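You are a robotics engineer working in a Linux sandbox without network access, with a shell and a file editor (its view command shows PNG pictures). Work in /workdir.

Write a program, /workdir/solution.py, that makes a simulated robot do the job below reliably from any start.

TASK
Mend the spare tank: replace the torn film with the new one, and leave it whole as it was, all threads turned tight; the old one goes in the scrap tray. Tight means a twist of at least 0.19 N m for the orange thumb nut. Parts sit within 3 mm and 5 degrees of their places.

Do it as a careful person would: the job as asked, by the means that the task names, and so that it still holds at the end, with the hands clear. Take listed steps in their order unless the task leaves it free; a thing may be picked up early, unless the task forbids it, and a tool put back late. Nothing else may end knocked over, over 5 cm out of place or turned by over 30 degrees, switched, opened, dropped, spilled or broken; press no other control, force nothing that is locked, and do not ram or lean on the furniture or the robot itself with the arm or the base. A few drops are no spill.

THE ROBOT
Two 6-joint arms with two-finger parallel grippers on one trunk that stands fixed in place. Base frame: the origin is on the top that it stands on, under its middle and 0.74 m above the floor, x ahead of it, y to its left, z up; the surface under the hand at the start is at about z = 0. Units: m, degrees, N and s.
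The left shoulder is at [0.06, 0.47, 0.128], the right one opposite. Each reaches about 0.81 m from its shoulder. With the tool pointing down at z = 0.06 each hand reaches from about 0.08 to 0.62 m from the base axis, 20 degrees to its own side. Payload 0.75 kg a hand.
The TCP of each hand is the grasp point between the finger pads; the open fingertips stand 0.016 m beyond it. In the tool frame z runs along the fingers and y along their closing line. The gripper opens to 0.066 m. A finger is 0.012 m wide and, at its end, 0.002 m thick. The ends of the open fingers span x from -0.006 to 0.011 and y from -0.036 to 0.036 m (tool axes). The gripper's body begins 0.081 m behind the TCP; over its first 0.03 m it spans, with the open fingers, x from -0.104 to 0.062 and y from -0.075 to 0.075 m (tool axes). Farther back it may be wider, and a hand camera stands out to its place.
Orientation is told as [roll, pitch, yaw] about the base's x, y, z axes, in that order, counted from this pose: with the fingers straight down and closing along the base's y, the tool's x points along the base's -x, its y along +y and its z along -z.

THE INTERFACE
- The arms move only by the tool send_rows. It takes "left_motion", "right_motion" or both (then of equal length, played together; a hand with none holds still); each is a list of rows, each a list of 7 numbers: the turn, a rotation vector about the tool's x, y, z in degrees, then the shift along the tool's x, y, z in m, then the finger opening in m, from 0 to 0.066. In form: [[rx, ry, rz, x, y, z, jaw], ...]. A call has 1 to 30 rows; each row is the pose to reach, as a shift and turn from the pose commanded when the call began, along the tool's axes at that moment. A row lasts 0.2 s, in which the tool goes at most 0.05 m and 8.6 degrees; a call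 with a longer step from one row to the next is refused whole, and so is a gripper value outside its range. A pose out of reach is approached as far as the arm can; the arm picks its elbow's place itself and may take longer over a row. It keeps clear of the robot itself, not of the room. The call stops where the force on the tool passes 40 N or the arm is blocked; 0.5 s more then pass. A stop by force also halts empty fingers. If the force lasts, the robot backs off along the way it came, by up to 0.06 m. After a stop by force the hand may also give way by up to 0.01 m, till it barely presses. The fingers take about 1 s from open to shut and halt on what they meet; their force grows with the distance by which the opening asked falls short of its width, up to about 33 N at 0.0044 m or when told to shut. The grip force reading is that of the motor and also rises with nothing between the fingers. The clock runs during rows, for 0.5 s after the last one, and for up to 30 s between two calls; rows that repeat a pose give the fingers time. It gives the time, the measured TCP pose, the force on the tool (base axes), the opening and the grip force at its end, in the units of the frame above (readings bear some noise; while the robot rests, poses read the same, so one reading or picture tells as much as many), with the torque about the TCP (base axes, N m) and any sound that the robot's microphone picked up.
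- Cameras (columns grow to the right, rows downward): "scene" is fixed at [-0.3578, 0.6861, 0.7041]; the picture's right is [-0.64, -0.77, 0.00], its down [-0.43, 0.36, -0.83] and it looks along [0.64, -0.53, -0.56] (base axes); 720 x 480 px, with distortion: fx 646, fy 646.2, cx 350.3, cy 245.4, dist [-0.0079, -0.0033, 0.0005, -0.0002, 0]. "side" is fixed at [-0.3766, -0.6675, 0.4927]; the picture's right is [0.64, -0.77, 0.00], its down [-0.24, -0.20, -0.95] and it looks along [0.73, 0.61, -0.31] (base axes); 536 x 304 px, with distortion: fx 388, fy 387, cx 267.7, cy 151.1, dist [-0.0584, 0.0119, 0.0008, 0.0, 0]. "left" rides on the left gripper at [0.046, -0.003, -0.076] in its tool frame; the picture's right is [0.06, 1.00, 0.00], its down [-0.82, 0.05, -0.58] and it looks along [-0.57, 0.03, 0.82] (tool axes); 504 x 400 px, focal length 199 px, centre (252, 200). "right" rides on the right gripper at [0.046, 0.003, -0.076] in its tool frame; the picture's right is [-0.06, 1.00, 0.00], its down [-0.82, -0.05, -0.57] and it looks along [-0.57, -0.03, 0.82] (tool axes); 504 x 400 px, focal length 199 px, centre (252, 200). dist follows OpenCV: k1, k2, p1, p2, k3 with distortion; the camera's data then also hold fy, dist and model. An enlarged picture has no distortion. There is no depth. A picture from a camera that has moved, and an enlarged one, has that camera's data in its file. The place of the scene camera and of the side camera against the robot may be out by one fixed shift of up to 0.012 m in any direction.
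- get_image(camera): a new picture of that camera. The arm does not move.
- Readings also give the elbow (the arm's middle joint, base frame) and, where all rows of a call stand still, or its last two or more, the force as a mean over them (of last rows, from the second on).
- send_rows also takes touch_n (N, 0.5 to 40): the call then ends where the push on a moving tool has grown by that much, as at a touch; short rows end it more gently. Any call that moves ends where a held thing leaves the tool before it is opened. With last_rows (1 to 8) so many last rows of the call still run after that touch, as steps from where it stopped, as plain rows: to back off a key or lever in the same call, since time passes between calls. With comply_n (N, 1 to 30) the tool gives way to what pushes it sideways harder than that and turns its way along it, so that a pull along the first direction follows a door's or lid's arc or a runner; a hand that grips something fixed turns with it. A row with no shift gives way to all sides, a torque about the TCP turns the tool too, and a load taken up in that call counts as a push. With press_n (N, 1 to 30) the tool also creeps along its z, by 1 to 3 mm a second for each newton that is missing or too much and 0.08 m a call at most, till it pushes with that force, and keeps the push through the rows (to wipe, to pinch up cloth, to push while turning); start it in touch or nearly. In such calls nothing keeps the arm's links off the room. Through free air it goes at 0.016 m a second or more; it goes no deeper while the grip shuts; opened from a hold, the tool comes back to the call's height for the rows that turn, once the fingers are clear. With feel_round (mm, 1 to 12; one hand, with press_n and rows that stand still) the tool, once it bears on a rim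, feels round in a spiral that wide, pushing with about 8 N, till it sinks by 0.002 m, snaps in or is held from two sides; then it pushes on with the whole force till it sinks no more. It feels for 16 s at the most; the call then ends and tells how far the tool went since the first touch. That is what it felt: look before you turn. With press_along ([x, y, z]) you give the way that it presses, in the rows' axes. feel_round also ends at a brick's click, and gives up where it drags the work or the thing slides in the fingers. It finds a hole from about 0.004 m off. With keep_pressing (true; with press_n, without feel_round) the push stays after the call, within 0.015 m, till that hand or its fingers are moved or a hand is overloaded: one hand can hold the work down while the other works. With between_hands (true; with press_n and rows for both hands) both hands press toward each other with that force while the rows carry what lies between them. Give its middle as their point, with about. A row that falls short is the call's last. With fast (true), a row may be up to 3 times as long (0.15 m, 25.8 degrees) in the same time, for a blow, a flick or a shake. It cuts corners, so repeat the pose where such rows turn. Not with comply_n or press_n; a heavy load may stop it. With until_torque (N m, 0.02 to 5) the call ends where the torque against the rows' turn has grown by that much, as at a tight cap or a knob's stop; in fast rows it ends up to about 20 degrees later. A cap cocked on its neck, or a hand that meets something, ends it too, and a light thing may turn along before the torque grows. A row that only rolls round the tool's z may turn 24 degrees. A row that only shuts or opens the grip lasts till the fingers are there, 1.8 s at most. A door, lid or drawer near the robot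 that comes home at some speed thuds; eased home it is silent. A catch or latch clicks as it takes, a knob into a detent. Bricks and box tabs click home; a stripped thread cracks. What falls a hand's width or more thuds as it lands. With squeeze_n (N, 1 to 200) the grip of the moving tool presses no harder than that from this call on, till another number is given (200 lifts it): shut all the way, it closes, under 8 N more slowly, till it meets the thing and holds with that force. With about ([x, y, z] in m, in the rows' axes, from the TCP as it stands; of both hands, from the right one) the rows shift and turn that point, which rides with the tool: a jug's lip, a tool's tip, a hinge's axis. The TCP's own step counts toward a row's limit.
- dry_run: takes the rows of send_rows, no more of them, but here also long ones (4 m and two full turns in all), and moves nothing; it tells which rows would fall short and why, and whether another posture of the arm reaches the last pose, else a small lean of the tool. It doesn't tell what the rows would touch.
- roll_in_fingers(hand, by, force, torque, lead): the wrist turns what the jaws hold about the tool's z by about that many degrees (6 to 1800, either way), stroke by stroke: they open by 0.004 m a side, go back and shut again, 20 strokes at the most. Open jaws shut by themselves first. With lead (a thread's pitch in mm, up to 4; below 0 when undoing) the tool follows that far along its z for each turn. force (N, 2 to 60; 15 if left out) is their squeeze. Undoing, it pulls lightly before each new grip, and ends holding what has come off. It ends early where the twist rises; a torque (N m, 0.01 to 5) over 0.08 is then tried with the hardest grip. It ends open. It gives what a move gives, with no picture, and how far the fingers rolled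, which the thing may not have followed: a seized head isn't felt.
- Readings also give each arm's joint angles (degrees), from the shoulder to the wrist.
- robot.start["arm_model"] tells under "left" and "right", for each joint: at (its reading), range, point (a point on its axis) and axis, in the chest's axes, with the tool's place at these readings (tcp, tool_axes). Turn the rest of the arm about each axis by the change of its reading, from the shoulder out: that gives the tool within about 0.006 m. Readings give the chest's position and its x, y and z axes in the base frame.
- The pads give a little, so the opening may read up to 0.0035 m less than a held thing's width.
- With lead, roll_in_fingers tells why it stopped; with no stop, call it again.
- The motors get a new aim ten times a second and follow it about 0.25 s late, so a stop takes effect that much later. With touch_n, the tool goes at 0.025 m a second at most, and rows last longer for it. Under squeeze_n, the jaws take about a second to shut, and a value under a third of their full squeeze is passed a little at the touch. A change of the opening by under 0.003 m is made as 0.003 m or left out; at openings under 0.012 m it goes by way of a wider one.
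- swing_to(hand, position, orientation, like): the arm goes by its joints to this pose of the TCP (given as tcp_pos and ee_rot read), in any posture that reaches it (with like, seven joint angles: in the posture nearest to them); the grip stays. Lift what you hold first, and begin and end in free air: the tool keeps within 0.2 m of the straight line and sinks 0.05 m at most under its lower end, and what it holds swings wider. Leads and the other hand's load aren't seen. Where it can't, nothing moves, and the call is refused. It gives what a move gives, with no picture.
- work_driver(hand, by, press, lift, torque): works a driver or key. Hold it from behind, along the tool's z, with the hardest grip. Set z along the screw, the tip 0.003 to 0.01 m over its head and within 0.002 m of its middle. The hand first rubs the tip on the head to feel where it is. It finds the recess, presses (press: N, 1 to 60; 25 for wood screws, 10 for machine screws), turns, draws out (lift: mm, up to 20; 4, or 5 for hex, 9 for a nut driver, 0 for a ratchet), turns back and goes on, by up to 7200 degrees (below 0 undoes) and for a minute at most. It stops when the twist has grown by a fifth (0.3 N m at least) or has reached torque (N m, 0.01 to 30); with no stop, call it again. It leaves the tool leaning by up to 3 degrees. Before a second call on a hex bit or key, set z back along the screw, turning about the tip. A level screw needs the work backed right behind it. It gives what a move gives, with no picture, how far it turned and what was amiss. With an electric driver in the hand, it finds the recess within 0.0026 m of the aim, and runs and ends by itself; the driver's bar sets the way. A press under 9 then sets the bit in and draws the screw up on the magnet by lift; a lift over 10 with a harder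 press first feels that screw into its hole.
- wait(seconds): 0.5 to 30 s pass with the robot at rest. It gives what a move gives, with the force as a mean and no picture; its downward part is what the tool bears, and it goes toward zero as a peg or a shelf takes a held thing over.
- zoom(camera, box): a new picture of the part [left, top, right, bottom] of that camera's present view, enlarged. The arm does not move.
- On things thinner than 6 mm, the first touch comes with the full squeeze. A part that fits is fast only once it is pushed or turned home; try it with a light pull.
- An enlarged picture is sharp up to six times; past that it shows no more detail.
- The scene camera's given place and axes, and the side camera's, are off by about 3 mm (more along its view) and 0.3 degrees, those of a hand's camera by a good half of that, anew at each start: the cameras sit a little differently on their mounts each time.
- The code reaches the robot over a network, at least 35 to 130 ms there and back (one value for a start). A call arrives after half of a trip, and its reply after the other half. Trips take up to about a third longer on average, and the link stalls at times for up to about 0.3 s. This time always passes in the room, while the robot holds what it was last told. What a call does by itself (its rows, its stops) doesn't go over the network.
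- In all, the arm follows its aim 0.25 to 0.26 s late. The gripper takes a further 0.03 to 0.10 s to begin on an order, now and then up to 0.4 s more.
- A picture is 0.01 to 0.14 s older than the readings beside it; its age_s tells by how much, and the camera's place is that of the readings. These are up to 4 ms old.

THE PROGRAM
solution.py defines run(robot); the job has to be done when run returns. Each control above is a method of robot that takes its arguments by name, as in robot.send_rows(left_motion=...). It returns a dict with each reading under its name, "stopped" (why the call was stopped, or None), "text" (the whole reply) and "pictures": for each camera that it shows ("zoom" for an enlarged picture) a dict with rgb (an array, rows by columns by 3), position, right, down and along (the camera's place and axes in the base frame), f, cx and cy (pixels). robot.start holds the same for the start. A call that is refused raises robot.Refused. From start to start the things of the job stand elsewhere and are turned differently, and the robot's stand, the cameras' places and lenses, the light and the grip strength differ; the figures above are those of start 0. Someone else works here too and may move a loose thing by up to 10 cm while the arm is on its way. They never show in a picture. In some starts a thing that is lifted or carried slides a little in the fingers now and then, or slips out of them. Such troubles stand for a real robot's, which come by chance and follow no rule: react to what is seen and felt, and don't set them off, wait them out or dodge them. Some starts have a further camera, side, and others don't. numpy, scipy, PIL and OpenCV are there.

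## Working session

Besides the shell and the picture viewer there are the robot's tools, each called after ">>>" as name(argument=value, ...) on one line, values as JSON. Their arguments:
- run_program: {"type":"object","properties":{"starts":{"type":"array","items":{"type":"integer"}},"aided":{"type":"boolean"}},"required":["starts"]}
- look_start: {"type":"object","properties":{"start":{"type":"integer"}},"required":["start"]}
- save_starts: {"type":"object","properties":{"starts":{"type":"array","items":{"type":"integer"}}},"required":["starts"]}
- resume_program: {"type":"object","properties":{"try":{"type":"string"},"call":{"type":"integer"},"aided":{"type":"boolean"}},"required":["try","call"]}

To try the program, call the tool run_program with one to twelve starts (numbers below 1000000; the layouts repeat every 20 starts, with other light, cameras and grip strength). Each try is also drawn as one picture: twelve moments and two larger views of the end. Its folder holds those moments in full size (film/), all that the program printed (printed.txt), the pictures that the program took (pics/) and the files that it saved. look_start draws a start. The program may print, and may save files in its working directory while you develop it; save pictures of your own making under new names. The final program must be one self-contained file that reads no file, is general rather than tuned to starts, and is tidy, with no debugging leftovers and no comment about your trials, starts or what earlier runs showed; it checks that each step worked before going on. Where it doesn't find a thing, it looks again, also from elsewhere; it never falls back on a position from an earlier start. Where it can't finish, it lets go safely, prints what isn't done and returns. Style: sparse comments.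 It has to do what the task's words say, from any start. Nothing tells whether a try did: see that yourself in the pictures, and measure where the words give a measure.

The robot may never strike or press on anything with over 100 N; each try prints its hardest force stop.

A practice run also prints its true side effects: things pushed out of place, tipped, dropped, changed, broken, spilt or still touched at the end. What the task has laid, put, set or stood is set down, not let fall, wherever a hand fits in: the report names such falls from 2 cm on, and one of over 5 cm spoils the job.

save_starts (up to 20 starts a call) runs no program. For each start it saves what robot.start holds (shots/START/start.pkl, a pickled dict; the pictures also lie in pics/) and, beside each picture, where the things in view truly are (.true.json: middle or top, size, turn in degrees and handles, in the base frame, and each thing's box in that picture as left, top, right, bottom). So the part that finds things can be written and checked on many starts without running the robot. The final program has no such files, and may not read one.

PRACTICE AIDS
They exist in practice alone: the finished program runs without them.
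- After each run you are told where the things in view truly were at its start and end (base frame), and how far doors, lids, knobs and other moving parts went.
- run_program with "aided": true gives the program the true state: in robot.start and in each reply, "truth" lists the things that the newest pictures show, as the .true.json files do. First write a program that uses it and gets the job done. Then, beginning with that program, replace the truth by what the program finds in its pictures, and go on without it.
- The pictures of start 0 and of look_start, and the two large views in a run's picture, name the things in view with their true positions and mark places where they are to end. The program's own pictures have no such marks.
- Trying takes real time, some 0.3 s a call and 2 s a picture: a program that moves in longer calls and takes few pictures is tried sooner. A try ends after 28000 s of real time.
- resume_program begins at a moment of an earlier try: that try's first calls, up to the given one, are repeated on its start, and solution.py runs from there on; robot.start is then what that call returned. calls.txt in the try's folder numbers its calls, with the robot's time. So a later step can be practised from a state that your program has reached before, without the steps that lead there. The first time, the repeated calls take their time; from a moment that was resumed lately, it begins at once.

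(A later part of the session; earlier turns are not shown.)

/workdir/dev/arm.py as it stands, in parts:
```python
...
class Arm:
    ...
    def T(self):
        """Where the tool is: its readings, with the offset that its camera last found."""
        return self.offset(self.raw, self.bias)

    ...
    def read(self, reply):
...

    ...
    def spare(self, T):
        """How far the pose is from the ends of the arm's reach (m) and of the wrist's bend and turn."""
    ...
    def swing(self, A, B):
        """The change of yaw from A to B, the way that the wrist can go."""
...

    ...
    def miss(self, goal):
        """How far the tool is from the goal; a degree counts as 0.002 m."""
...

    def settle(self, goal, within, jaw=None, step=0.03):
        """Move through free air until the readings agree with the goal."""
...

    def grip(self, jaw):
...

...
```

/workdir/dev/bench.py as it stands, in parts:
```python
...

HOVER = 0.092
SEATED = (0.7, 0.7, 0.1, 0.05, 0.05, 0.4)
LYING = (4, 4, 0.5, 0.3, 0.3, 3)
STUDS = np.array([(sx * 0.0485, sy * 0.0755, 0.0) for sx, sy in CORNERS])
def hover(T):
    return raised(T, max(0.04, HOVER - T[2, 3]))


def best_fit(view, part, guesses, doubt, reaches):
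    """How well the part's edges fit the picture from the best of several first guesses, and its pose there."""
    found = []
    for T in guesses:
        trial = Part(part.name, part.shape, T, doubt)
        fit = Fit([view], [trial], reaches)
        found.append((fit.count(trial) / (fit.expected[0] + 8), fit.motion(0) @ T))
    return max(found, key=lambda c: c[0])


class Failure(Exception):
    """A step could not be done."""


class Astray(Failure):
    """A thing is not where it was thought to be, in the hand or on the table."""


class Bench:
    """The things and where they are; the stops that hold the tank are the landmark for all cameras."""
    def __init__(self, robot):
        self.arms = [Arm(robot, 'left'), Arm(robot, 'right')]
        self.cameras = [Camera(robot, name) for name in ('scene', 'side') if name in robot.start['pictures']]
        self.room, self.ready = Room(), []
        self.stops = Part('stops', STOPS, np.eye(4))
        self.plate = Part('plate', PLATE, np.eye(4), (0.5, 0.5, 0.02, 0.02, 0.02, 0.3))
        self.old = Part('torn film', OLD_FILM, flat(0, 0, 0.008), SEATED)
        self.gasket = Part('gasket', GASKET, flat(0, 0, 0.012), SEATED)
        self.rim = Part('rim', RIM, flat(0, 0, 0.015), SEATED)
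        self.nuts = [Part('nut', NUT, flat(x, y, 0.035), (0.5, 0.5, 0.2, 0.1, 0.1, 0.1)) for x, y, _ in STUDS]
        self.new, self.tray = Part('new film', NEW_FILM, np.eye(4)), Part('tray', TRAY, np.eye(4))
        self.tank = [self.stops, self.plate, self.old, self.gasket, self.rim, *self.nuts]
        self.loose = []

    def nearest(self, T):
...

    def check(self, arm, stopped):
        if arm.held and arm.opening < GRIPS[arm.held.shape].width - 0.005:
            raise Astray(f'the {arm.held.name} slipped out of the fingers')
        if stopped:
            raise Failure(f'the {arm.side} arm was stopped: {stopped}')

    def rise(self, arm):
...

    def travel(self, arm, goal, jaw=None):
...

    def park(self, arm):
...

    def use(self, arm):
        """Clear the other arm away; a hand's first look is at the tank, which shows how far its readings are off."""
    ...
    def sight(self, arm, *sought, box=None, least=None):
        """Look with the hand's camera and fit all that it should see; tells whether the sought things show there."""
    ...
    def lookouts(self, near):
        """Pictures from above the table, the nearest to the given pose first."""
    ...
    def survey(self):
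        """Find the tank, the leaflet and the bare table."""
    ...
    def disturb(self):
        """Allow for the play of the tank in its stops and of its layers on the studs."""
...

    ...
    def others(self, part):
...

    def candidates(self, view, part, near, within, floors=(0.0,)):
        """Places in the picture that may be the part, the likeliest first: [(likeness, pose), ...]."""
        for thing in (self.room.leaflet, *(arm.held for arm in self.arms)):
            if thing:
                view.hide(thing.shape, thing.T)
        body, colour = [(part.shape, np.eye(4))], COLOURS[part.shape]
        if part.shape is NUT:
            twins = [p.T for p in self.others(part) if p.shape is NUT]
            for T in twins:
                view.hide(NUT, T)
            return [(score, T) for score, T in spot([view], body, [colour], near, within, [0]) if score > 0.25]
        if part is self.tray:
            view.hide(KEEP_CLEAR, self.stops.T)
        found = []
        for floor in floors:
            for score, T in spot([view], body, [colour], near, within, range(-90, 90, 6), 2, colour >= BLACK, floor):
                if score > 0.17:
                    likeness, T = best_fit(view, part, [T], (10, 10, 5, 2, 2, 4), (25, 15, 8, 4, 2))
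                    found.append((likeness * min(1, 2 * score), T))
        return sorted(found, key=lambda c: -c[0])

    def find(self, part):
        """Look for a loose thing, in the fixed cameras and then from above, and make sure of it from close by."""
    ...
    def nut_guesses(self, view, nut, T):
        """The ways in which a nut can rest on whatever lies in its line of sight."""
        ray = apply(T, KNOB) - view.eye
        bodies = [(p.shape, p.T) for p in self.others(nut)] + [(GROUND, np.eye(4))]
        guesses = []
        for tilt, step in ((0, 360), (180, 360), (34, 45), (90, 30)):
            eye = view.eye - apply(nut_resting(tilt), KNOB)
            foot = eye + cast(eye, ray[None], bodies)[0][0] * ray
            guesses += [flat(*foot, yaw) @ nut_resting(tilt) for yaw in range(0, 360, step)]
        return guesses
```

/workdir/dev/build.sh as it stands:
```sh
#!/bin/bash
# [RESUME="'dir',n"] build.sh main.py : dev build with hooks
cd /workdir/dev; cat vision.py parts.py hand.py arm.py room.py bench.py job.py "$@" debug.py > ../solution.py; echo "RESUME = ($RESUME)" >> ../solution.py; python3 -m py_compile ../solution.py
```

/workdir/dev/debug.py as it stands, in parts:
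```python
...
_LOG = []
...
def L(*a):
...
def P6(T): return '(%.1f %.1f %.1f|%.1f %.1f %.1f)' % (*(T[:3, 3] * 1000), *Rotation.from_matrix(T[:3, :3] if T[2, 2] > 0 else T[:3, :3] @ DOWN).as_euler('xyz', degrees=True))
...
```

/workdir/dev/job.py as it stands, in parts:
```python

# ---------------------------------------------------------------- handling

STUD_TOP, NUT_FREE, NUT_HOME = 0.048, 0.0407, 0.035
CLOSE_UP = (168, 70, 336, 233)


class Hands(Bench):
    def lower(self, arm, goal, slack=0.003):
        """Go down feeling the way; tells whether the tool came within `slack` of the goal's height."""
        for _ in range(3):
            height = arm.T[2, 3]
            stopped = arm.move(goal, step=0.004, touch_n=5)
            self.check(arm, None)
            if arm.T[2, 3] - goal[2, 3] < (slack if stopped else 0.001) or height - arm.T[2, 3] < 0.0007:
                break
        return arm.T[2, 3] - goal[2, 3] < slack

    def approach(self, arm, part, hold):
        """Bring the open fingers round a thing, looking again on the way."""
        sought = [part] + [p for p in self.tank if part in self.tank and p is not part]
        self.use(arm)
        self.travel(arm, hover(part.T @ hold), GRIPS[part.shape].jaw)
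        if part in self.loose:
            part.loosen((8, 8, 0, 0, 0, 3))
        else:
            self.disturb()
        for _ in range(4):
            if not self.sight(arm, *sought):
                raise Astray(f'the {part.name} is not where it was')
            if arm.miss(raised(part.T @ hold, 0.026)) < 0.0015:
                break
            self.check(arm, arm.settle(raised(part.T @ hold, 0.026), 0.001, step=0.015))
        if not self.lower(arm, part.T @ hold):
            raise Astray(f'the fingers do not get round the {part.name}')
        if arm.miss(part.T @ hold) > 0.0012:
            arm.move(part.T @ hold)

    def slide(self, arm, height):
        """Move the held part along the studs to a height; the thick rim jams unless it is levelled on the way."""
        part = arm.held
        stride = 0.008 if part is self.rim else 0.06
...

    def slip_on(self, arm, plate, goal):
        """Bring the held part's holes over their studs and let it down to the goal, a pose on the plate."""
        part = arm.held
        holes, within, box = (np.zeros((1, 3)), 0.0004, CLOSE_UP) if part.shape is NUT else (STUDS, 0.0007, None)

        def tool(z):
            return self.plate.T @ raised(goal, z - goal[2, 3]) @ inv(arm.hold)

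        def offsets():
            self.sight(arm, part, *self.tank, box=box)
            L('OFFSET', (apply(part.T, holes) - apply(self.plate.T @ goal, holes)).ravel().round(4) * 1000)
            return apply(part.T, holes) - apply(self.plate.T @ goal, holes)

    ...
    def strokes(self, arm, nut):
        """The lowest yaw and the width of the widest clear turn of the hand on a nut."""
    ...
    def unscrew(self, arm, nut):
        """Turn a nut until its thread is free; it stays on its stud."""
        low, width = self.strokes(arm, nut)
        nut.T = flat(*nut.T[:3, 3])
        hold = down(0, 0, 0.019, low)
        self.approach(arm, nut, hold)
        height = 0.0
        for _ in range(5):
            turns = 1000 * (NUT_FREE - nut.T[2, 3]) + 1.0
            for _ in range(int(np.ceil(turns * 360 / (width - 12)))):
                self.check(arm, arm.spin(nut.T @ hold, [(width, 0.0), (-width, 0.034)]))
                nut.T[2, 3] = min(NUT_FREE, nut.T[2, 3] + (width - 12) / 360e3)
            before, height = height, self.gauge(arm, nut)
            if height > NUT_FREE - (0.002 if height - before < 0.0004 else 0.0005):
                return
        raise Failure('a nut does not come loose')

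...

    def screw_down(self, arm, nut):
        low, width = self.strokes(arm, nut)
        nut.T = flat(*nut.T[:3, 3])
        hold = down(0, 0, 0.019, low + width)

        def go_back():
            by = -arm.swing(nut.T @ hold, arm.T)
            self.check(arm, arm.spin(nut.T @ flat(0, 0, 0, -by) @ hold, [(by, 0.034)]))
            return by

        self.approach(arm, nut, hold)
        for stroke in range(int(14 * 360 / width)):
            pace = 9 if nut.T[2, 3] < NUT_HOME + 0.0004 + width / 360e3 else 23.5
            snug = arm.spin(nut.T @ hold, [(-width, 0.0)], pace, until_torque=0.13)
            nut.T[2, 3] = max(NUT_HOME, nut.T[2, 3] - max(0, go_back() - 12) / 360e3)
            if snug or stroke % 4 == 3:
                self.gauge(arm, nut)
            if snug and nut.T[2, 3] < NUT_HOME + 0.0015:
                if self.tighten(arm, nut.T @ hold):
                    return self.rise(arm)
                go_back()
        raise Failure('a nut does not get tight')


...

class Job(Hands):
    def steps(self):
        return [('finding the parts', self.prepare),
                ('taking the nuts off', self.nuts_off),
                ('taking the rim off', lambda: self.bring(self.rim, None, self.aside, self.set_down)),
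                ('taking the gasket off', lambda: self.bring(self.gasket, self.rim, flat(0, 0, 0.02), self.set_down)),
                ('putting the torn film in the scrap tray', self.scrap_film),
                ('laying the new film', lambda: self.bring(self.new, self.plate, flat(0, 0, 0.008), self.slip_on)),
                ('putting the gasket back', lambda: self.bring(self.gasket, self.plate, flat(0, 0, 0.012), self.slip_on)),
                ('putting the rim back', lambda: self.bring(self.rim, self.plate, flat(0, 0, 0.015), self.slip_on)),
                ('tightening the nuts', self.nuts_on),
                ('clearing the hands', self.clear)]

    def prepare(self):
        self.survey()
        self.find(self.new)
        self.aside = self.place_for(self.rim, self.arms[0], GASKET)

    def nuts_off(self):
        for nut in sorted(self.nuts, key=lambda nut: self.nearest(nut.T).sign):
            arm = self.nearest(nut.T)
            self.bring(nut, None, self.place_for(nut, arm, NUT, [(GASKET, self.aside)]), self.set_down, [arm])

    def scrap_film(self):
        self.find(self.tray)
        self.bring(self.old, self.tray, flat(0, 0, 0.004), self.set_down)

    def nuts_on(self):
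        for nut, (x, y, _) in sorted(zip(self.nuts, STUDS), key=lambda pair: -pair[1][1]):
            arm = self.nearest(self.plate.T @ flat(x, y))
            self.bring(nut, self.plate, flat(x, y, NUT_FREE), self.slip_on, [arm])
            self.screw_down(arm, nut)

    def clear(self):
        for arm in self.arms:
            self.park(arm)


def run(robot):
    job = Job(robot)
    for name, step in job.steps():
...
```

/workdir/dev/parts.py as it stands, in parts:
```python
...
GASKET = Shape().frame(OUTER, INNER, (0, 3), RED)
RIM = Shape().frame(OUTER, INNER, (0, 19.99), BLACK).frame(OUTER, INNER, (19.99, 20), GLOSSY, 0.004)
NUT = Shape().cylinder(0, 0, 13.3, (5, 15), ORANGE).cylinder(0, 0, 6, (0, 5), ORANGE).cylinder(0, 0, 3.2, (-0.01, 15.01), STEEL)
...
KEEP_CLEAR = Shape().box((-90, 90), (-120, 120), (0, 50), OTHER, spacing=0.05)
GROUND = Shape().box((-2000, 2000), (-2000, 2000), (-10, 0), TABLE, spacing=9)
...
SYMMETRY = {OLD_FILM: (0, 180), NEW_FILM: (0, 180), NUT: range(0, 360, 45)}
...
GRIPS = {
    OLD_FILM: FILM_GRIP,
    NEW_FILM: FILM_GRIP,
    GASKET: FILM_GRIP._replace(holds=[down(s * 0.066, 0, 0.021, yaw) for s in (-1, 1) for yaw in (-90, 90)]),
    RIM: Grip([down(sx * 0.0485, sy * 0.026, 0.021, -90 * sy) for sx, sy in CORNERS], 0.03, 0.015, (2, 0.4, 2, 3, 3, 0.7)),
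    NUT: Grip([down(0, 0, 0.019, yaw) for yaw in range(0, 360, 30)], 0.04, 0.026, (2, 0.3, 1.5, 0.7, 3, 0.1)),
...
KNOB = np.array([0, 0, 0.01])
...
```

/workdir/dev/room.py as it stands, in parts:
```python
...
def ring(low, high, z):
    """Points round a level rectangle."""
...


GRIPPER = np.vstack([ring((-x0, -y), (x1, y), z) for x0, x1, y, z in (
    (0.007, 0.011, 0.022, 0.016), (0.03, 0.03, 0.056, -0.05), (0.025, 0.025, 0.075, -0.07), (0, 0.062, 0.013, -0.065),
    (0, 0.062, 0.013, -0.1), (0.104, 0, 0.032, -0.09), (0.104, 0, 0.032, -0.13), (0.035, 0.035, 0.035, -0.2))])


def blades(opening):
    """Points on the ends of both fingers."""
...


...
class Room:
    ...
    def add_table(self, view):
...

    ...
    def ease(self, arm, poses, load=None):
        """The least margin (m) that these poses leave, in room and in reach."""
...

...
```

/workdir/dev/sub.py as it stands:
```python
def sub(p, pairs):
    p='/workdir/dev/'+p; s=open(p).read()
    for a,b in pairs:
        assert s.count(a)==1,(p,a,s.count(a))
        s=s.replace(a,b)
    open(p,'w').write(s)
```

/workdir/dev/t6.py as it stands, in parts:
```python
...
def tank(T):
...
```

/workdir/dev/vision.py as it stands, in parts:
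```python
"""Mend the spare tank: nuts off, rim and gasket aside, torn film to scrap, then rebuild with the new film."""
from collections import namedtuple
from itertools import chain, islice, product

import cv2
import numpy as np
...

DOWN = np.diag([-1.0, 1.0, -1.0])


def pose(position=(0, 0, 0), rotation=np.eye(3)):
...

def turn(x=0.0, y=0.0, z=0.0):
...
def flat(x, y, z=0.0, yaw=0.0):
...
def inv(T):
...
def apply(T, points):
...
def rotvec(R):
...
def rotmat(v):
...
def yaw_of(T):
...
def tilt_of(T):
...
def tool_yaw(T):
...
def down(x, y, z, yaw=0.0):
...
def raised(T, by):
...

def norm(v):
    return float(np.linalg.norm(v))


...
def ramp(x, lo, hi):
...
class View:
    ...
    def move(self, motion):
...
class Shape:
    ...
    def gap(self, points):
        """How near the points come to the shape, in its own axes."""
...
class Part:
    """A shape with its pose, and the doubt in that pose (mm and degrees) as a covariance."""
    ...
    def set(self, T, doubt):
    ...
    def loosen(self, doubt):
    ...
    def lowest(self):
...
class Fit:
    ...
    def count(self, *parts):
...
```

View /tmp/a.jpg

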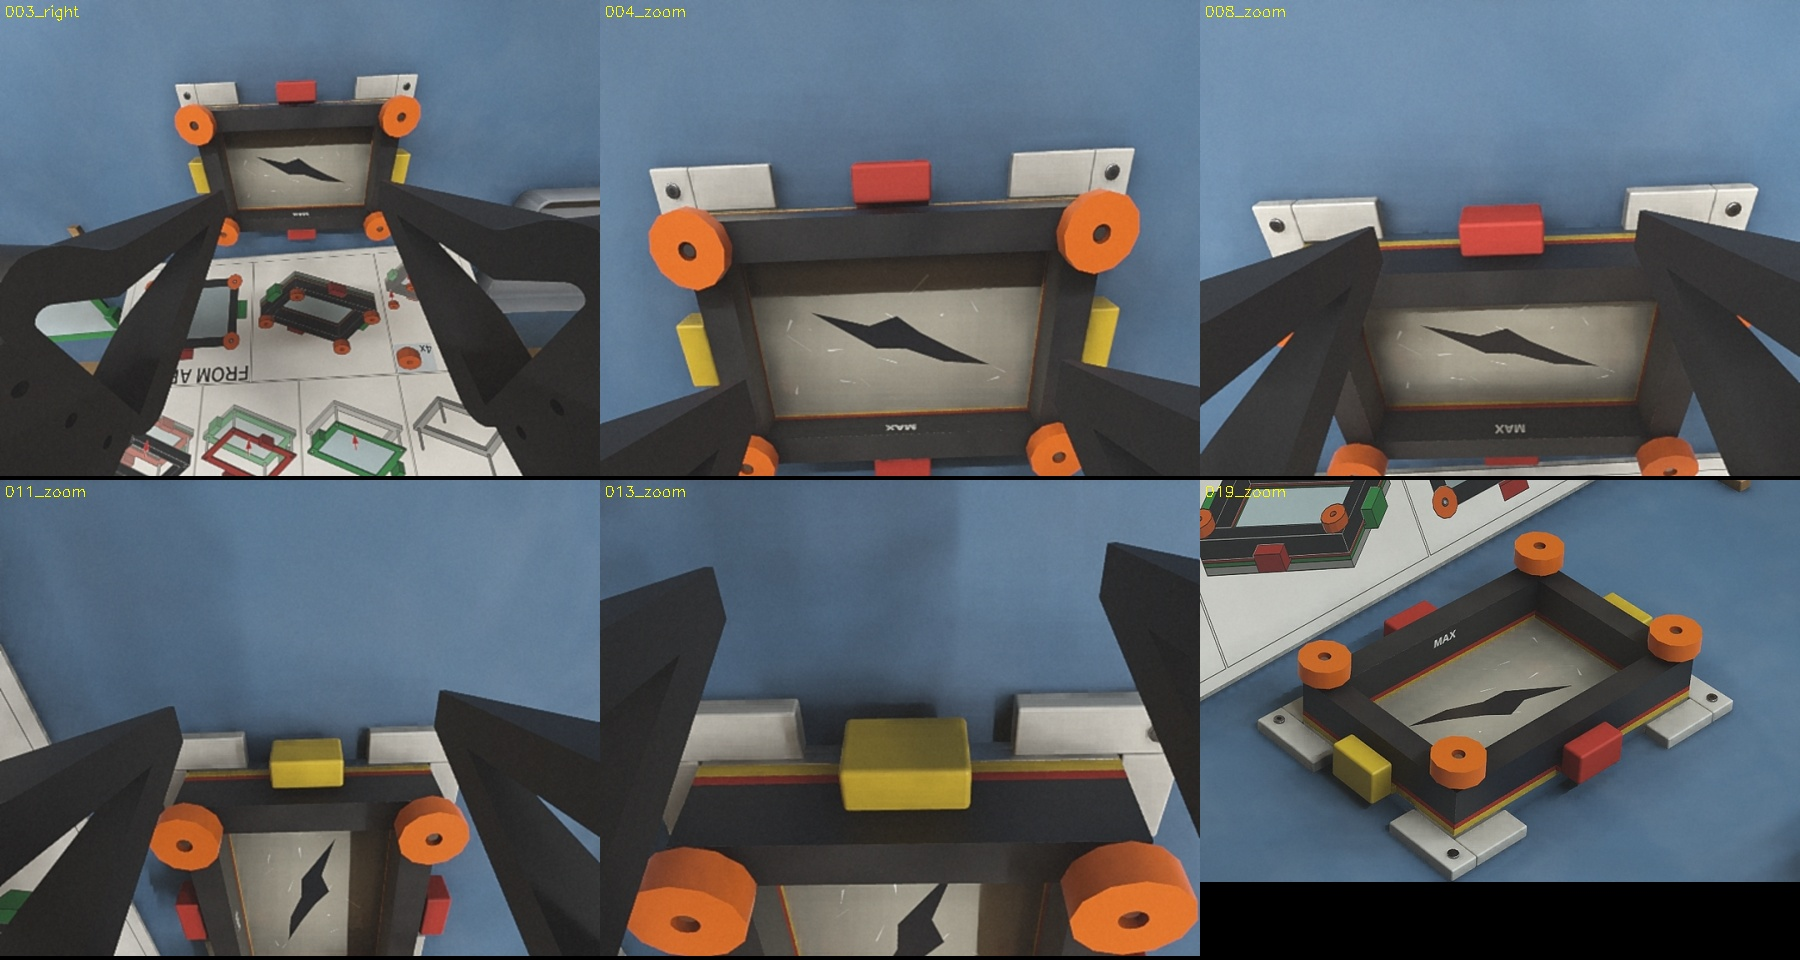

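```bash
cd /workdir; cat > /tmp/e.py <<'EOF'
exec(open('/workdir/dev/sub.py').read())
sub('room.py',[("""GRIPPER = np.vstack([ring((-x0, -y), (x1, y), z) for x0, x1, y, z in (
    (0.007, 0.011, 0.022, 0.016), (0.03, 0.03, 0.056, -0.05), (0.025, 0.025, 0.075, -0.07), (0, 0.062, 0.013, -0.065),
    (0, 0.062, 0.013, -0.1), (0.104, 0, 0.032, -0.09), (0.104, 0, 0.032, -0.13), (0.035, 0.035, 0.035, -0.2))])
""","""BODY = np.vstack([ring((-x0, -y), (x1, y), z) for x0, x1, y, z in (
    (0.03, 0.03, 0.056, -0.05), (0.025, 0.025, 0.075, -0.07), (0, 0.062, 0.013, -0.065), (0, 0.062, 0.013, -0.1),
    (0.104, 0, 0.032, -0.09), (0.104, 0, 0.032, -0.13), (0.035, 0.035, 0.035, -0.2))])
GRIPPER = np.vstack([BODY, ring((-0.007, -0.022), (0.011, 0.022), 0.016)])
""")])
sub('bench.py',[("""    return raised(T, max(0.04, HOVER - T[2, 3]))
""","""    return T @ pose((0, 0, max(0.04, HOVER - T[2, 3]) / T[2, 2]))
"""),
("""class Astray(Failure):
    \"\"\"A thing is not where it was thought to be, in the hand or on the table.\"\"\"


""",""),
("""        if arm.held and arm.opening < GRIPS[arm.held.shape].width - 0.005:
            raise Astray(f'the {arm.held.name} slipped out of the fingers')
""","""        if arm.held and arm.opening < EMPTY:
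            raise Failure(f'the {arm.held.name} slipped out of the fingers')
"""),
("HOVER = 0.092\n","HOVER, EMPTY = 0.092, 0.007\n"),
("""        self.loose = []
""","""        self.table, self.loose = Part('table', GROUND, np.eye(4)), []
"""),
("""        bodies = [(p.shape, p.T) for p in self.others(nut)] + [(GROUND, np.eye(4))]
""","""        bodies = [(p.shape, p.T) for p in self.others(nut) + [self.table]]
"""),
])
s=open('/workdir/dev/job.py').read()
i=s.index('    def slip_on(self'); 
head='''

# ---------------------------------------------------------------- handling

STUD_TOP, NUT_FREE, NUT_HOME = 0.048, 0.0407, 0.035
CLOSE_UP = (168, 70, 336, 233)
LEAN = 37


def holes(part):
    return np.zeros((1, 3)) if part.shape is NUT else STUDS


def toppled(part):
    return part.shape is NUT and tilt_of(part.T) > 15


def regrips(part):
    """The holds on a thing, each with the pose to set it down in; leaning the hand turns a toppled nut toward upright."""
    if not toppled(part):
        return [(hold, np.eye(4)) for hold in GRIPS[part.shape].holds]
    tilt, found = tilt_of(part.T), []
    headings = np.degrees(np.arctan2(part.T[1, 2], part.T[0, 2])) + np.arange(0, 360, 30 if tilt > 165 else 360)
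    for heading, lean, yaw in product(headings, (LEAN, LEAN / 2, 0), (0, 180)):
        frame = flat(*apply(part.T, KNOB), heading)
        tool = frame @ pose(rotation=turn(y=lean)) @ down(0, 0, 0.011, yaw)
        tool = raised(tool, max(0.0, part.lowest() + 0.002 - apply(tool, blades(0.04))[:, 2].min()))
        by = min(tilt, lean + LEAN) * (tilt - lean - LEAN < 108)
        rest = Part(part.name, NUT, pose(rotation=turn(y=-by)) @ inv(frame) @ part.T)
        found.append((inv(part.T) @ tool, raised(rest.T, -rest.lowest())))
    return found


class Planner(Bench):
    """Chooses arms, holds and places."""

    def __init__(self, robot):
        super().__init__(robot)
        self.missed, self.blocked, self.reserved = [], [], []

    def on_studs(self, part):
        at = apply(inv(self.plate.T) @ part.T, holes(part))
        apart = np.linalg.norm(at[:, None, :2] - STUDS[:, :2], axis=2).min(1)
        return apart.max() < 0.004 and at[:, 2].min() < STUD_TOP - 0.001

    def strain(self, arm, part, tool):
        """How awkward a pose of the hand on a thing is: 0 with ample room, infinite where it cannot be."""
        margin = min(0.04, self.room.ease(arm, [tool, hover(tool)]))
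        if margin < 0:
            return np.inf
        near = [(p.shape, inv(p.T) @ tool) for p in self.others(part) if norm((p.T - tool)[:3, 3]) < 0.3]
        body = min(shape.gap(apply(T, BODY)) for shape, T in near + [(GROUND, tool)])
        if body < 0.006:
            return np.inf
        fingers = min((shape.gap(apply(T, blades(GRIPS[part.shape].jaw))) for shape, T in near), default=1)
        misses = sum(norm((T - tool)[:3, 3]) < 0.015 and abs(T[:3, 1] @ tool[:3, 1]) > 0.93 for T in self.missed)
        return (1 - min(margin / 0.04, body / 0.018)) ** 2 + ramp(fingers, 0.004, 0) + 2.5 * abs(tool[2, 1]) + 1.5 * misses

    def best_goal(self, arm, part, hold, goals):
        def cost(tool):
            return self.strain(arm, part, tool) - 0.5 * arm.spare(tool) + abs(arm.swing(part.T @ hold, tool)) / 4000

        return min(((cost(goal @ hold), goal) for goal in goals), key=first)

    def easiest(self, part, goals, arms):
        """The easiest way to take a thing to one of the goals: its strain, the arm and the hold."""
        return min(((self.strain(arm, part, part.T @ hold) + self.best_goal(arm, part, hold, goals)[0], arm, hold)
                    for arm, hold in product(arms, GRIPS[part.shape].holds)), key=first)

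    def places(self, part):
        """Free places near the tank, the nearest to the thing first; it looks round for more as long as it is asked."""
        taken = [(p.shape, p.T) for p in self.others(part)] + [(KEEP_CLEAR, self.stops.T)] + self.blocked + self.reserved
        for view in chain([None], self.lookouts(part.T)):
            if view:
                self.room.add_table(view)
            for margin in (0.035, 0.022):
                # The gasket, which is wider, is laid on the rim.
                points = self.room.places(GASKET if part.shape is RIM else part.shape, taken, margin)
                points = points[np.linalg.norm(points - self.stops.T[:3, 3], axis=1) < 0.42]
                for point in points[np.argsort(np.linalg.norm(points - part.T[:3, 3], axis=1))][::3]:
                    yield pose(point, self.stops.T[:3, :3])

    def handy(self, part, T, arms):
        """Whether one of the arms could well fetch the thing from a pose."""
        ways = regrips(Part(part.name, part.shape, T))
        least = min(tilt_of(rest) for _, rest in ways)
        return any(self.strain(arm, part, T @ hold) < (0.2 if least else 0.01)
                   for arm in arms for hold, rest in ways if tilt_of(rest) < least + 5)

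    def place_for(self, part, arms):
        for place in self.places(part):
            if self.handy(part, place, arms):
                return place
        raise Failure(f'there is no room for the {part.name}')

    def place_in_hand(self, arm, part, hold, rest, arms):
        """A free place where the arm can set the thing down with this hold, and one of the arms can fetch it."""
        for place in self.places(part):
            goals = [place @ flat(0, 0, 0, yaw) @ rest for yaw in range(0, 360, 45 if part.shape is NUT else 180)]
            goals = [T for T in goals if self.strain(arm, part, T @ hold) < 0.2 and self.handy(part, T, arms)]
            if goals:
                return self.best_goal(arm, part, hold, goals)[1]
        raise Failure(f'there is no room for the {part.name}')


class Hands(Planner):
    """Takes, carries and places things."""

    def lower(self, arm, goal, slack=0.003):
        """Go down feeling the way; tells whether the tool came within `slack` of the goal's height."""
        for _ in range(3):
            height = arm.T[2, 3]
            stopped = arm.move(goal, step=0.004, touch_n=5)
            self.check(arm, None)
            if arm.T[2, 3] - goal[2, 3] < (0.003 if stopped else 0.001) or height - arm.T[2, 3] < 0.0007:
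                break
        return arm.T[2, 3] - goal[2, 3] < slack

    def approach(self, arm, part, hold):
        """Bring the open fingers round a thing, looking again on the way."""
        self.use(arm)
        self.travel(arm, hover(part.T @ hold), GRIPS[part.shape].jaw)
        self.disturb()
        for _ in range(4):
            if part in self.loose:
                part.loosen((8, 8, 0, 0, 0, 3))
            if not (self.sight(arm, part, least=0.52) if part in self.loose else self.sight(arm, *self.tank)):
                raise Failure(f'the {part.name} is not where it was')
            near = part.T @ hold @ pose((0, 0, -0.026))
            if arm.miss(near) < 0.0015:
                break
            self.check(arm, arm.settle(near, 0.001, step=0.015))
        if not self.lower(arm, part.T @ hold):
            self.missed.append(part.T @ hold)
            raise Failure(f'the fingers do not get round the {part.name}')
        if arm.miss(part.T @ hold) > 0.0012:
            arm.move(part.T @ hold)

    def slide(self, arm, height):
        """Move the held part along the studs to a height; the thick rim jams unless it is levelled on the way."""
        part = arm.held
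        stride = 0.008 if part is self.rim else 0.06
        at = inv(self.plate.T) @ part.T
        line = flat(*at[:2, 3], 0, yaw_of(at)) if part.shape is NUT else flat(0, 0, 0, 180 * round(yaw_of(at) / 180))
        for _ in range(12):
            z = np.clip(height, part.T[2, 3] - stride, part.T[2, 3] + stride)
            arm.move(self.plate.T @ raised(line, z) @ inv(arm.hold), step=0.003, touch_n=8)
            self.check(arm, None)
            self.disturb()
            self.sight(arm, part, *self.tank)
            if abs(part.T[2, 3] - height) < 0.003:
                return
        raise Failure(f'the {part.name} sticks on the studs')

    def detach(self, part):
        if part in self.tank:
            self.tank.remove(part)
            self.loose.append(part)

    def take(self, arm, part, hold):
        arm.grip(0.0)
        if abs(arm.opening - GRIPS[part.shape].width) > 0.003:
            self.missed.append(arm.T)
            raise Failure(f'the fingers missed the {part.name}')
        # The shut fingers square and centre what they hold.
        error = inv(arm.T) @ part.T @ hold
        arm.held, arm.hold = part, pose(error[:3, 3] * (1, 0, 1), rotmat(rotvec(error[:3, :3]) * (1, 1, 0))) @ inv(hold)
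        self.detach(part)
        if self.on_studs(part):
            self.slide(arm, STUD_TOP + 0.009)
        else:
            self.check(arm, arm.move(raised(arm.T, 0.02), step=0.004))
            self.sight(arm, part)

    def release(self, arm):
        part, arm.held = arm.held, None
        arm.grip(GRIPS[part.shape].jaw)
        self.check(arm, arm.move(raised(arm.T, 0.035), step=0.012))

    def set_down(self, arm, base, goal):
        part = arm.held
        if base is not self.table:
            self.travel(arm, raised(hover(base.T @ goal @ inv(arm.hold)), 0.02) @ flat(0.05, 0))
            base.loosen((8, 8, 0, 0, 0, 3))
            if not self.sight(arm, base, least=0.42):
                self.find(base)
            goal = flat(*base.T[:2, 3], 0, yaw_of(base.T)) @ goal
        self.travel(arm, hover(goal @ inv(arm.hold)))
        self.sight(arm, part)
        tool = goal @ inv(arm.hold)
        # The readings of a leaning hand are less sure.
        doubt = 0.015 * norm(tool[:2, 2])
        self.check(arm, arm.settle(raised(tool, 0.012 + doubt), 0.002, step=0.015))
        if not self.lower(arm, raised(tool, -0.003 - doubt), 0.008 + 2 * doubt):
            raise Failure(f'something is in the way of the {part.name}')
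        self.release(arm)
        part.set(goal, LYING)
        if tilt_of(tool @ pose(rotation=DOWN)) > 15 or toppled(part):
            self.find(part)
        elif not self.sight(arm, part):
            raise Failure(f'the {part.name} is not where it was set down')

    def relay(self, part, arms):
        """Move a thing that lies badly to a place from which one of the arms can go on with it."""
        strain, arm, hold, rest = min(((self.strain(arm, part, part.T @ hold) + tilt_of(rest) / 60, arm, hold, rest)
                                       for arm in self.arms for hold, rest in regrips(part)), key=first)
        if np.isinf(strain):
            raise Failure(f'the {part.name} is out of reach')
        goal = self.place_in_hand(arm, part, hold, rest, arms)
        L('RELAY', arm.side, strain, P6(part.T), P6(part.T @ hold), 'to', P6(goal), P6(goal @ hold), tilt_of(rest))
        self.approach(arm, part, hold)
        self.take(arm, part, hold)
        self.set_down(arm, self.table, goal)

    def carry(self, part, base, goal, put, arms):
        def goals():
            return [base.T @ goal @ flat(0, 0, 0, yaw) for yaw in SYMMETRY.get(part.shape, [0])]

        for _ in range(6):
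            strain, arm, hold = (np.inf, None, None) if toppled(part) else self.easiest(part, goals(), arms)
            if np.isfinite(strain):
                break
            self.relay(part, arms)
        else:
            raise Failure(f'the {part.name} cannot be brought to lie well')
        L('CARRY', part.name, arm.side, strain, P6(part.T @ hold))
        if part.shape is NUT and self.on_studs(part):
            hold = self.unscrew(arm, part)
        else:
            self.approach(arm, part, hold)
        self.take(arm, part, hold)
        put(arm, base, inv(base.T) @ self.best_goal(arm, part, inv(arm.hold), goals())[1])

    def bring(self, part, base, goal, put, arms=None):
        """Take a thing to a pose on a base, or with no pose to a free place, and fetch it again if it gets away."""
        arms = arms or self.arms
        for _ in range(8):
            place = self.place_for(part, arms[:1]) if goal is None else goal
            try:
                return self.carry(part, base, place, put, arms)
            except Failure as trouble:
                print(f'Trying again: {trouble}.')
                L('TROUBLE', trouble)
            if goal is None and any(arm.held and arm.opening > EMPTY for arm in self.arms):
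                self.blocked.append((part.shape, place))
            for arm in self.arms:
                self.let_go(arm)
            self.recover(part)
        raise Failure(f'the {part.name} keeps getting away')

    def let_go(self, arm):
        """Empty the hand: what it still holds goes to a free place, or else straight down until it rests."""
        part = arm.held
        if part and arm.opening > EMPTY and not self.on_studs(part):
            rest = pose(rotation=part.T[:3, :3]) if toppled(part) else np.eye(4)
            rest = raised(rest, -Part(part.name, part.shape, rest).lowest())
            with suppress(Failure):
                self.set_down(arm, self.table, self.place_in_hand(arm, part, inv(arm.hold), rest, [arm]))
        still_held, arm.held = arm.held and arm.opening > EMPTY, None
        if still_held:
            self.lower(arm, raised(arm.T, -part.lowest() - 0.003))
        if arm.jaw < 0.02:
            arm.grip(max(0.028, arm.opening + 0.012))
        self.rise(arm)

    def recover(self, part):
        if part in self.tank:
            arm = self.nearest(part.T)
            self.ready.clear()
            self.use(arm)
            if self.sight(arm, part):
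                return
            self.detach(part)
        self.find(part)

'''
rest=s[i:]
def R(a,b):
    global rest
    assert rest.count(a)==1,a
    rest=rest.replace(a,b)
R("""        holes, within, box = (np.zeros((1, 3)), 0.0004, CLOSE_UP) if part.shape is NUT else (STUDS, 0.0007, None)
""","""        within, box = (0.0004, CLOSE_UP) if part.shape is NUT else (0.0007, None)
""")
rest=rest.replace(", holes)",", holes(part))").replace("Astray(","Failure(")
R("""        \"\"\"Turn a nut until its thread is free; it stays on its stud.\"\"\"""","""        \"\"\"Turn a nut until its thread is free; gives the hold in which the open fingers then stand round it.\"\"\"""")
R("""(0.002 if height - before < 0.0004 else 0.0005):
                return
""","""(0.002 if height - before < 0.0004 else 0.0005):
                return hold
""")
R("""    def screw_down(self, arm, nut):
        low, width = self.strokes(arm, nut)
""","""    def screw_on(self, arm, plate, goal):
        nut = arm.held
        self.slip_on(arm, plate, goal)
        low, width = self.strokes(arm, nut)
""")
j=rest.index('class Job(Hands)')
rest=rest[:j]+'''class Job(Hands):
    def steps(self):
        return [('finding the parts', self.prepare),
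                ('taking the nuts off', self.nuts_off),
                ('taking the rim off', lambda: self.bring(self.rim, self.table, None, self.set_down)),
                ('taking the gasket off', lambda: self.bring(self.gasket, self.rim, flat(0, 0, 0.02), self.set_down)),
                ('scrapping the torn film', lambda: self.bring(self.old, self.tray, flat(0, 0, 0.004), self.set_down)),
                ('laying the new film', lambda: self.bring(self.new, self.plate, flat(0, 0, 0.008), self.slip_on)),
                ('putting the gasket back', lambda: self.bring(self.gasket, self.plate, flat(0, 0, 0.012), self.slip_on)),
                ('putting the rim back', lambda: self.bring(self.rim, self.plate, flat(0, 0, 0.015), self.slip_on)),
                ('tightening the nuts', self.nuts_on),
                ('clearing the hands', self.clear)]

    def prepare(self):
        self.survey()
        self.find(self.tray)
        self.find(self.new)

    def nuts_off(self):
        self.reserved.append((GASKET, self.place_for(self.rim, self.arms[:1])))
        for nut in sorted(self.nuts, key=lambda nut: self.nearest(nut.T).sign):
            self.bring(nut, self.table, None, self.set_down, [self.nearest(nut.T)])
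        self.reserved.clear()

    def nuts_on(self):
        for nut, (x, y, _) in sorted(zip(self.nuts, STUDS), key=lambda pair: -pair[1][1]):
            self.bring(nut, self.plate, flat(x, y, NUT_FREE), self.screw_on, [self.nearest(self.plate.T @ flat(x, y))])

    def clear(self):
        for arm in self.arms:
            self.park(arm)


def run(robot):
    job = Job(robot)
    steps = job.steps()
    for done, (name, step) in enumerate(steps):
        L('STEP', name)
        try:
            step()
        except (Failure, robot.Refused) as trouble:
            L('GAVE UP', traceback.format_exc())
            for action, arm in product((job.let_go, job.park), job.arms):
                with suppress(Failure, robot.Refused):
                    action(arm)
            print(f'Stopped: {trouble}. Not done: {", ".join(name for name, _ in steps[done:])}.')
            return
    print('The tank is mended and the torn film lies in the scrap tray.')
'''
open('/workdir/dev/job.py','w').write(head+rest)
sub('vision.py',[("from collections import namedtuple\nfrom itertools import chain, islice, product\n","from collections import namedtuple\nfrom contextlib import suppress\nfrom itertools import chain, islice, product\n"),
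("def norm(v):","def first(items):\n    return items[0]\n\n\ndef norm(v):")])
EOF
python3 /tmp/e.py; grep -n "first" dev/vision.py dev/arm.py dev/bench.py | head -30; cat dev/exp9.py; cat dev/replay.py
```

```text
dev/vision.py:75:def first(items):
dev/vision.py:227:        """Depth and colour at which each ray first meets the shape, in the shape's own axes."""
dev/vision.py:266:    """Depth and colour of the first of the (shape, pose) bodies along each ray."""
dev/vision.py:270:        first = d < depth
dev/vision.py:271:        depth[first], colour[first] = d[first], c[first]
dev/vision.py:357:    `first` gives some parts, or under the arm all that it does not hold, a motion to begin with.
dev/vision.py:360:    def __init__(self, views, parts, reaches=(4, 2, 1, 1), arm=None, first=None, edges=outline):
dev/vision.py:367:            M = (first or {}).get(mover, np.eye(4))
dev/arm.py:44:    """One arm. Each joint droops, and trails its command by a dead band, which every motion here takes up first.
dev/arm.py:160:        for first in range(0, len(path), 30):
dev/arm.py:162:            for T in path[first:first + 30]:
dev/arm.py:170:            if free and first + 30 >= len(path):
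dev/arm.py:232:        self.first = View(robot.start['pictures'][name])
dev/arm.py:233:        self.T, self.cov = pose(self.first.eye), np.diag([100.0] * 3 + [0.16] * 3)
dev/bench.py:16:    """How well the part's edges fit the picture from the best of several first guesses, and its pose there."""
dev/bench.py:76:        """Clear the other arm away; a hand's first look is at the tank, which shows how far its readings are off."""
dev/bench.py:89:        view, firsts = arm.look(box), [{}]
dev/bench.py:100:            firsts.append({mover: search(view, parts, [p for p in sought if p is not arm.held], span, max(0.002, span / 12), yaws)})
dev/bench.py:101:        reaches = (6, 4, 2, 1, 1) if firsts[1:] or arm.held else (3, 2, 1, 1)
dev/bench.py:102:        fit = max((Fit([view], parts, reaches, arm, first) for first in firsts), key=lambda fit: fit.matched.sum())
dev/bench.py:111:        """Pictures from above the table, the nearest to the given pose first."""
dev/bench.py:128:        views = {camera: [camera.first, camera.look()] for camera in self.cameras}
dev/bench.py:182:        """Places in the picture that may be the part, the likeliest first: [(likeness, pose), ...]."""


_clear = Job.clear
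def _probe(self):
    nut = max(self.nuts, key=lambda n: n.T[1, 3] - 0.01 * n.T[0, 3]); arm = self.nearest(nut.T)
    low, width = self.strokes(arm, nut); nut.T = flat(*nut.T[:3, 3]); hold = down(0, 0, 0.019, low + width)
    self.approach(arm, nut, hold); L('PROBE'); self.tighten(arm, nut.T @ hold); self.rise(arm)
    _clear(self)
Job.clear = _probe
import sys, os, pickle
def replay(run, n, source=None):
    """Runs the program on the recorded replies; gives its globals and the frames at call n + 1."""
    os.makedirs('/tmp/replay', exist_ok=True); os.chdir('/tmp/replay')
    if os.path.exists('log.txt'): os.remove('log.txt')
    g = {'__name__': 'sol'}; exec(compile(open(source or '/workdir/runs/%s/solution.py' % run).read(), 'sol', 'exec'), g); g['RESUME'] = (run, n)
    frames = {}
    class End(BaseException): pass
    class Fake:
        start = {}; Refused = KeyError
        def __getattr__(self, name):
            def call(**kw):
                f = sys._getframe()
                while f: frames.setdefault(f.f_code.co_name, dict(f.f_locals)); f = f.f_back
                raise End()
            return call
    try: g['run'](Fake())
    except End: pass
    return g, frames
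```

```bash
cd /workdir; cat > /tmp/e.py <<'EOF'
exec(open('/workdir/dev/sub.py').read())
sub('vision.py',[("def first(items):\n    return items[0]\n\n\n",""),("from itertools import chain, islice, product\n","from itertools import chain, islice, product\nfrom operator import itemgetter\n"),
("DOWN = np.diag([-1.0, 1.0, -1.0])\n","DOWN = np.diag([-1.0, 1.0, -1.0])\nSCORE = itemgetter(0)\n")])
s=open('/workdir/dev/job.py').read().replace('key=first','key=SCORE'); open('/workdir/dev/job.py','w').write(s)
sub('bench.py',[("return max(found, key=lambda c: c[0])","return max(found, key=SCORE)"),("return sorted(found, key=lambda c: -c[0])","return sorted(found, key=SCORE, reverse=True)")])
EOF
python3 /tmp/e.py
cat > dev/exp10.py <<'EOF'


# nut drop drill
_set_down = Hands.set_down
_drill = dict(left=0, rng=None)
def _dropping(self, arm, base, goal):
    rng = _drill['rng']
    if _drill['left'] and inspect.stack(0)[1].function == 'carry':
        _drill['left'] -= 1
        for _ in range(200):
            p = self.stops.T[:3, 3] + (rng.uniform(-0.13, 0.1), arm.sign * rng.uniform(0, 0.22), 0)
            lean = rng.choice([0, 0, 40, 55]) * rng.choice([-1, 1])
            T = down(p[0], p[1], rng.uniform(0.09, 0.13), tool_yaw(arm.T) + rng.uniform(-40, 40)) @ pose(rotation=turn(y=lean))
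            if self.room.ease(arm, [T]) > 0.03 and apply(T, BODY)[:, 2].min() > 0.07: break
        self.travel(arm, T)
        L('DROP', P6(T))
        arm.grip(0.04); arm.grip(0.0)
        if abs(lean) > 0:
            part, arm.held = arm.held, None
            arm.move(down(*T[:3, 3], tool_yaw(T))); arm.held = part; arm.read(dict(zip([arm.side + k for k in ('_tcp_pos', '_ee_rot', '_joint angles', '_opening', '_wrist_torque')], [_LOG[-1][2][arm.side + k] for k in ('_tcp_pos', '_ee_rot', '_joint angles', '_opening', '_wrist_torque')])))
        self.check(arm, None)
    return _set_down(self, arm, base, goal)
Hands.set_down = _dropping
def _steps(self):
    _drill['rng'] = rng = np.random.default_rng(int(abs(self.arms[0].raw[0, 3]) * 1e6))
    k = int(rng.integers(4)); nut = self.nuts[k]
    def off():
        _drill['left'] = 5
        self.bring(nut, self.table, None, self.set_down, [self.nearest(self.plate.T @ flat(*STUDS[k]))])
    def on():
        self.bring(nut, self.plate, flat(*STUDS[k][:2], NUT_FREE), self.screw_on, [self.nearest(self.plate.T @ flat(*STUDS[k]))])
    return [('prepare', self.prepare), ('off', off), ('on', on), ('clear', self.clear)]
Job.steps = _steps
EOF
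dev/build.sh exp10.py && echo ok
```

```text
ok
```

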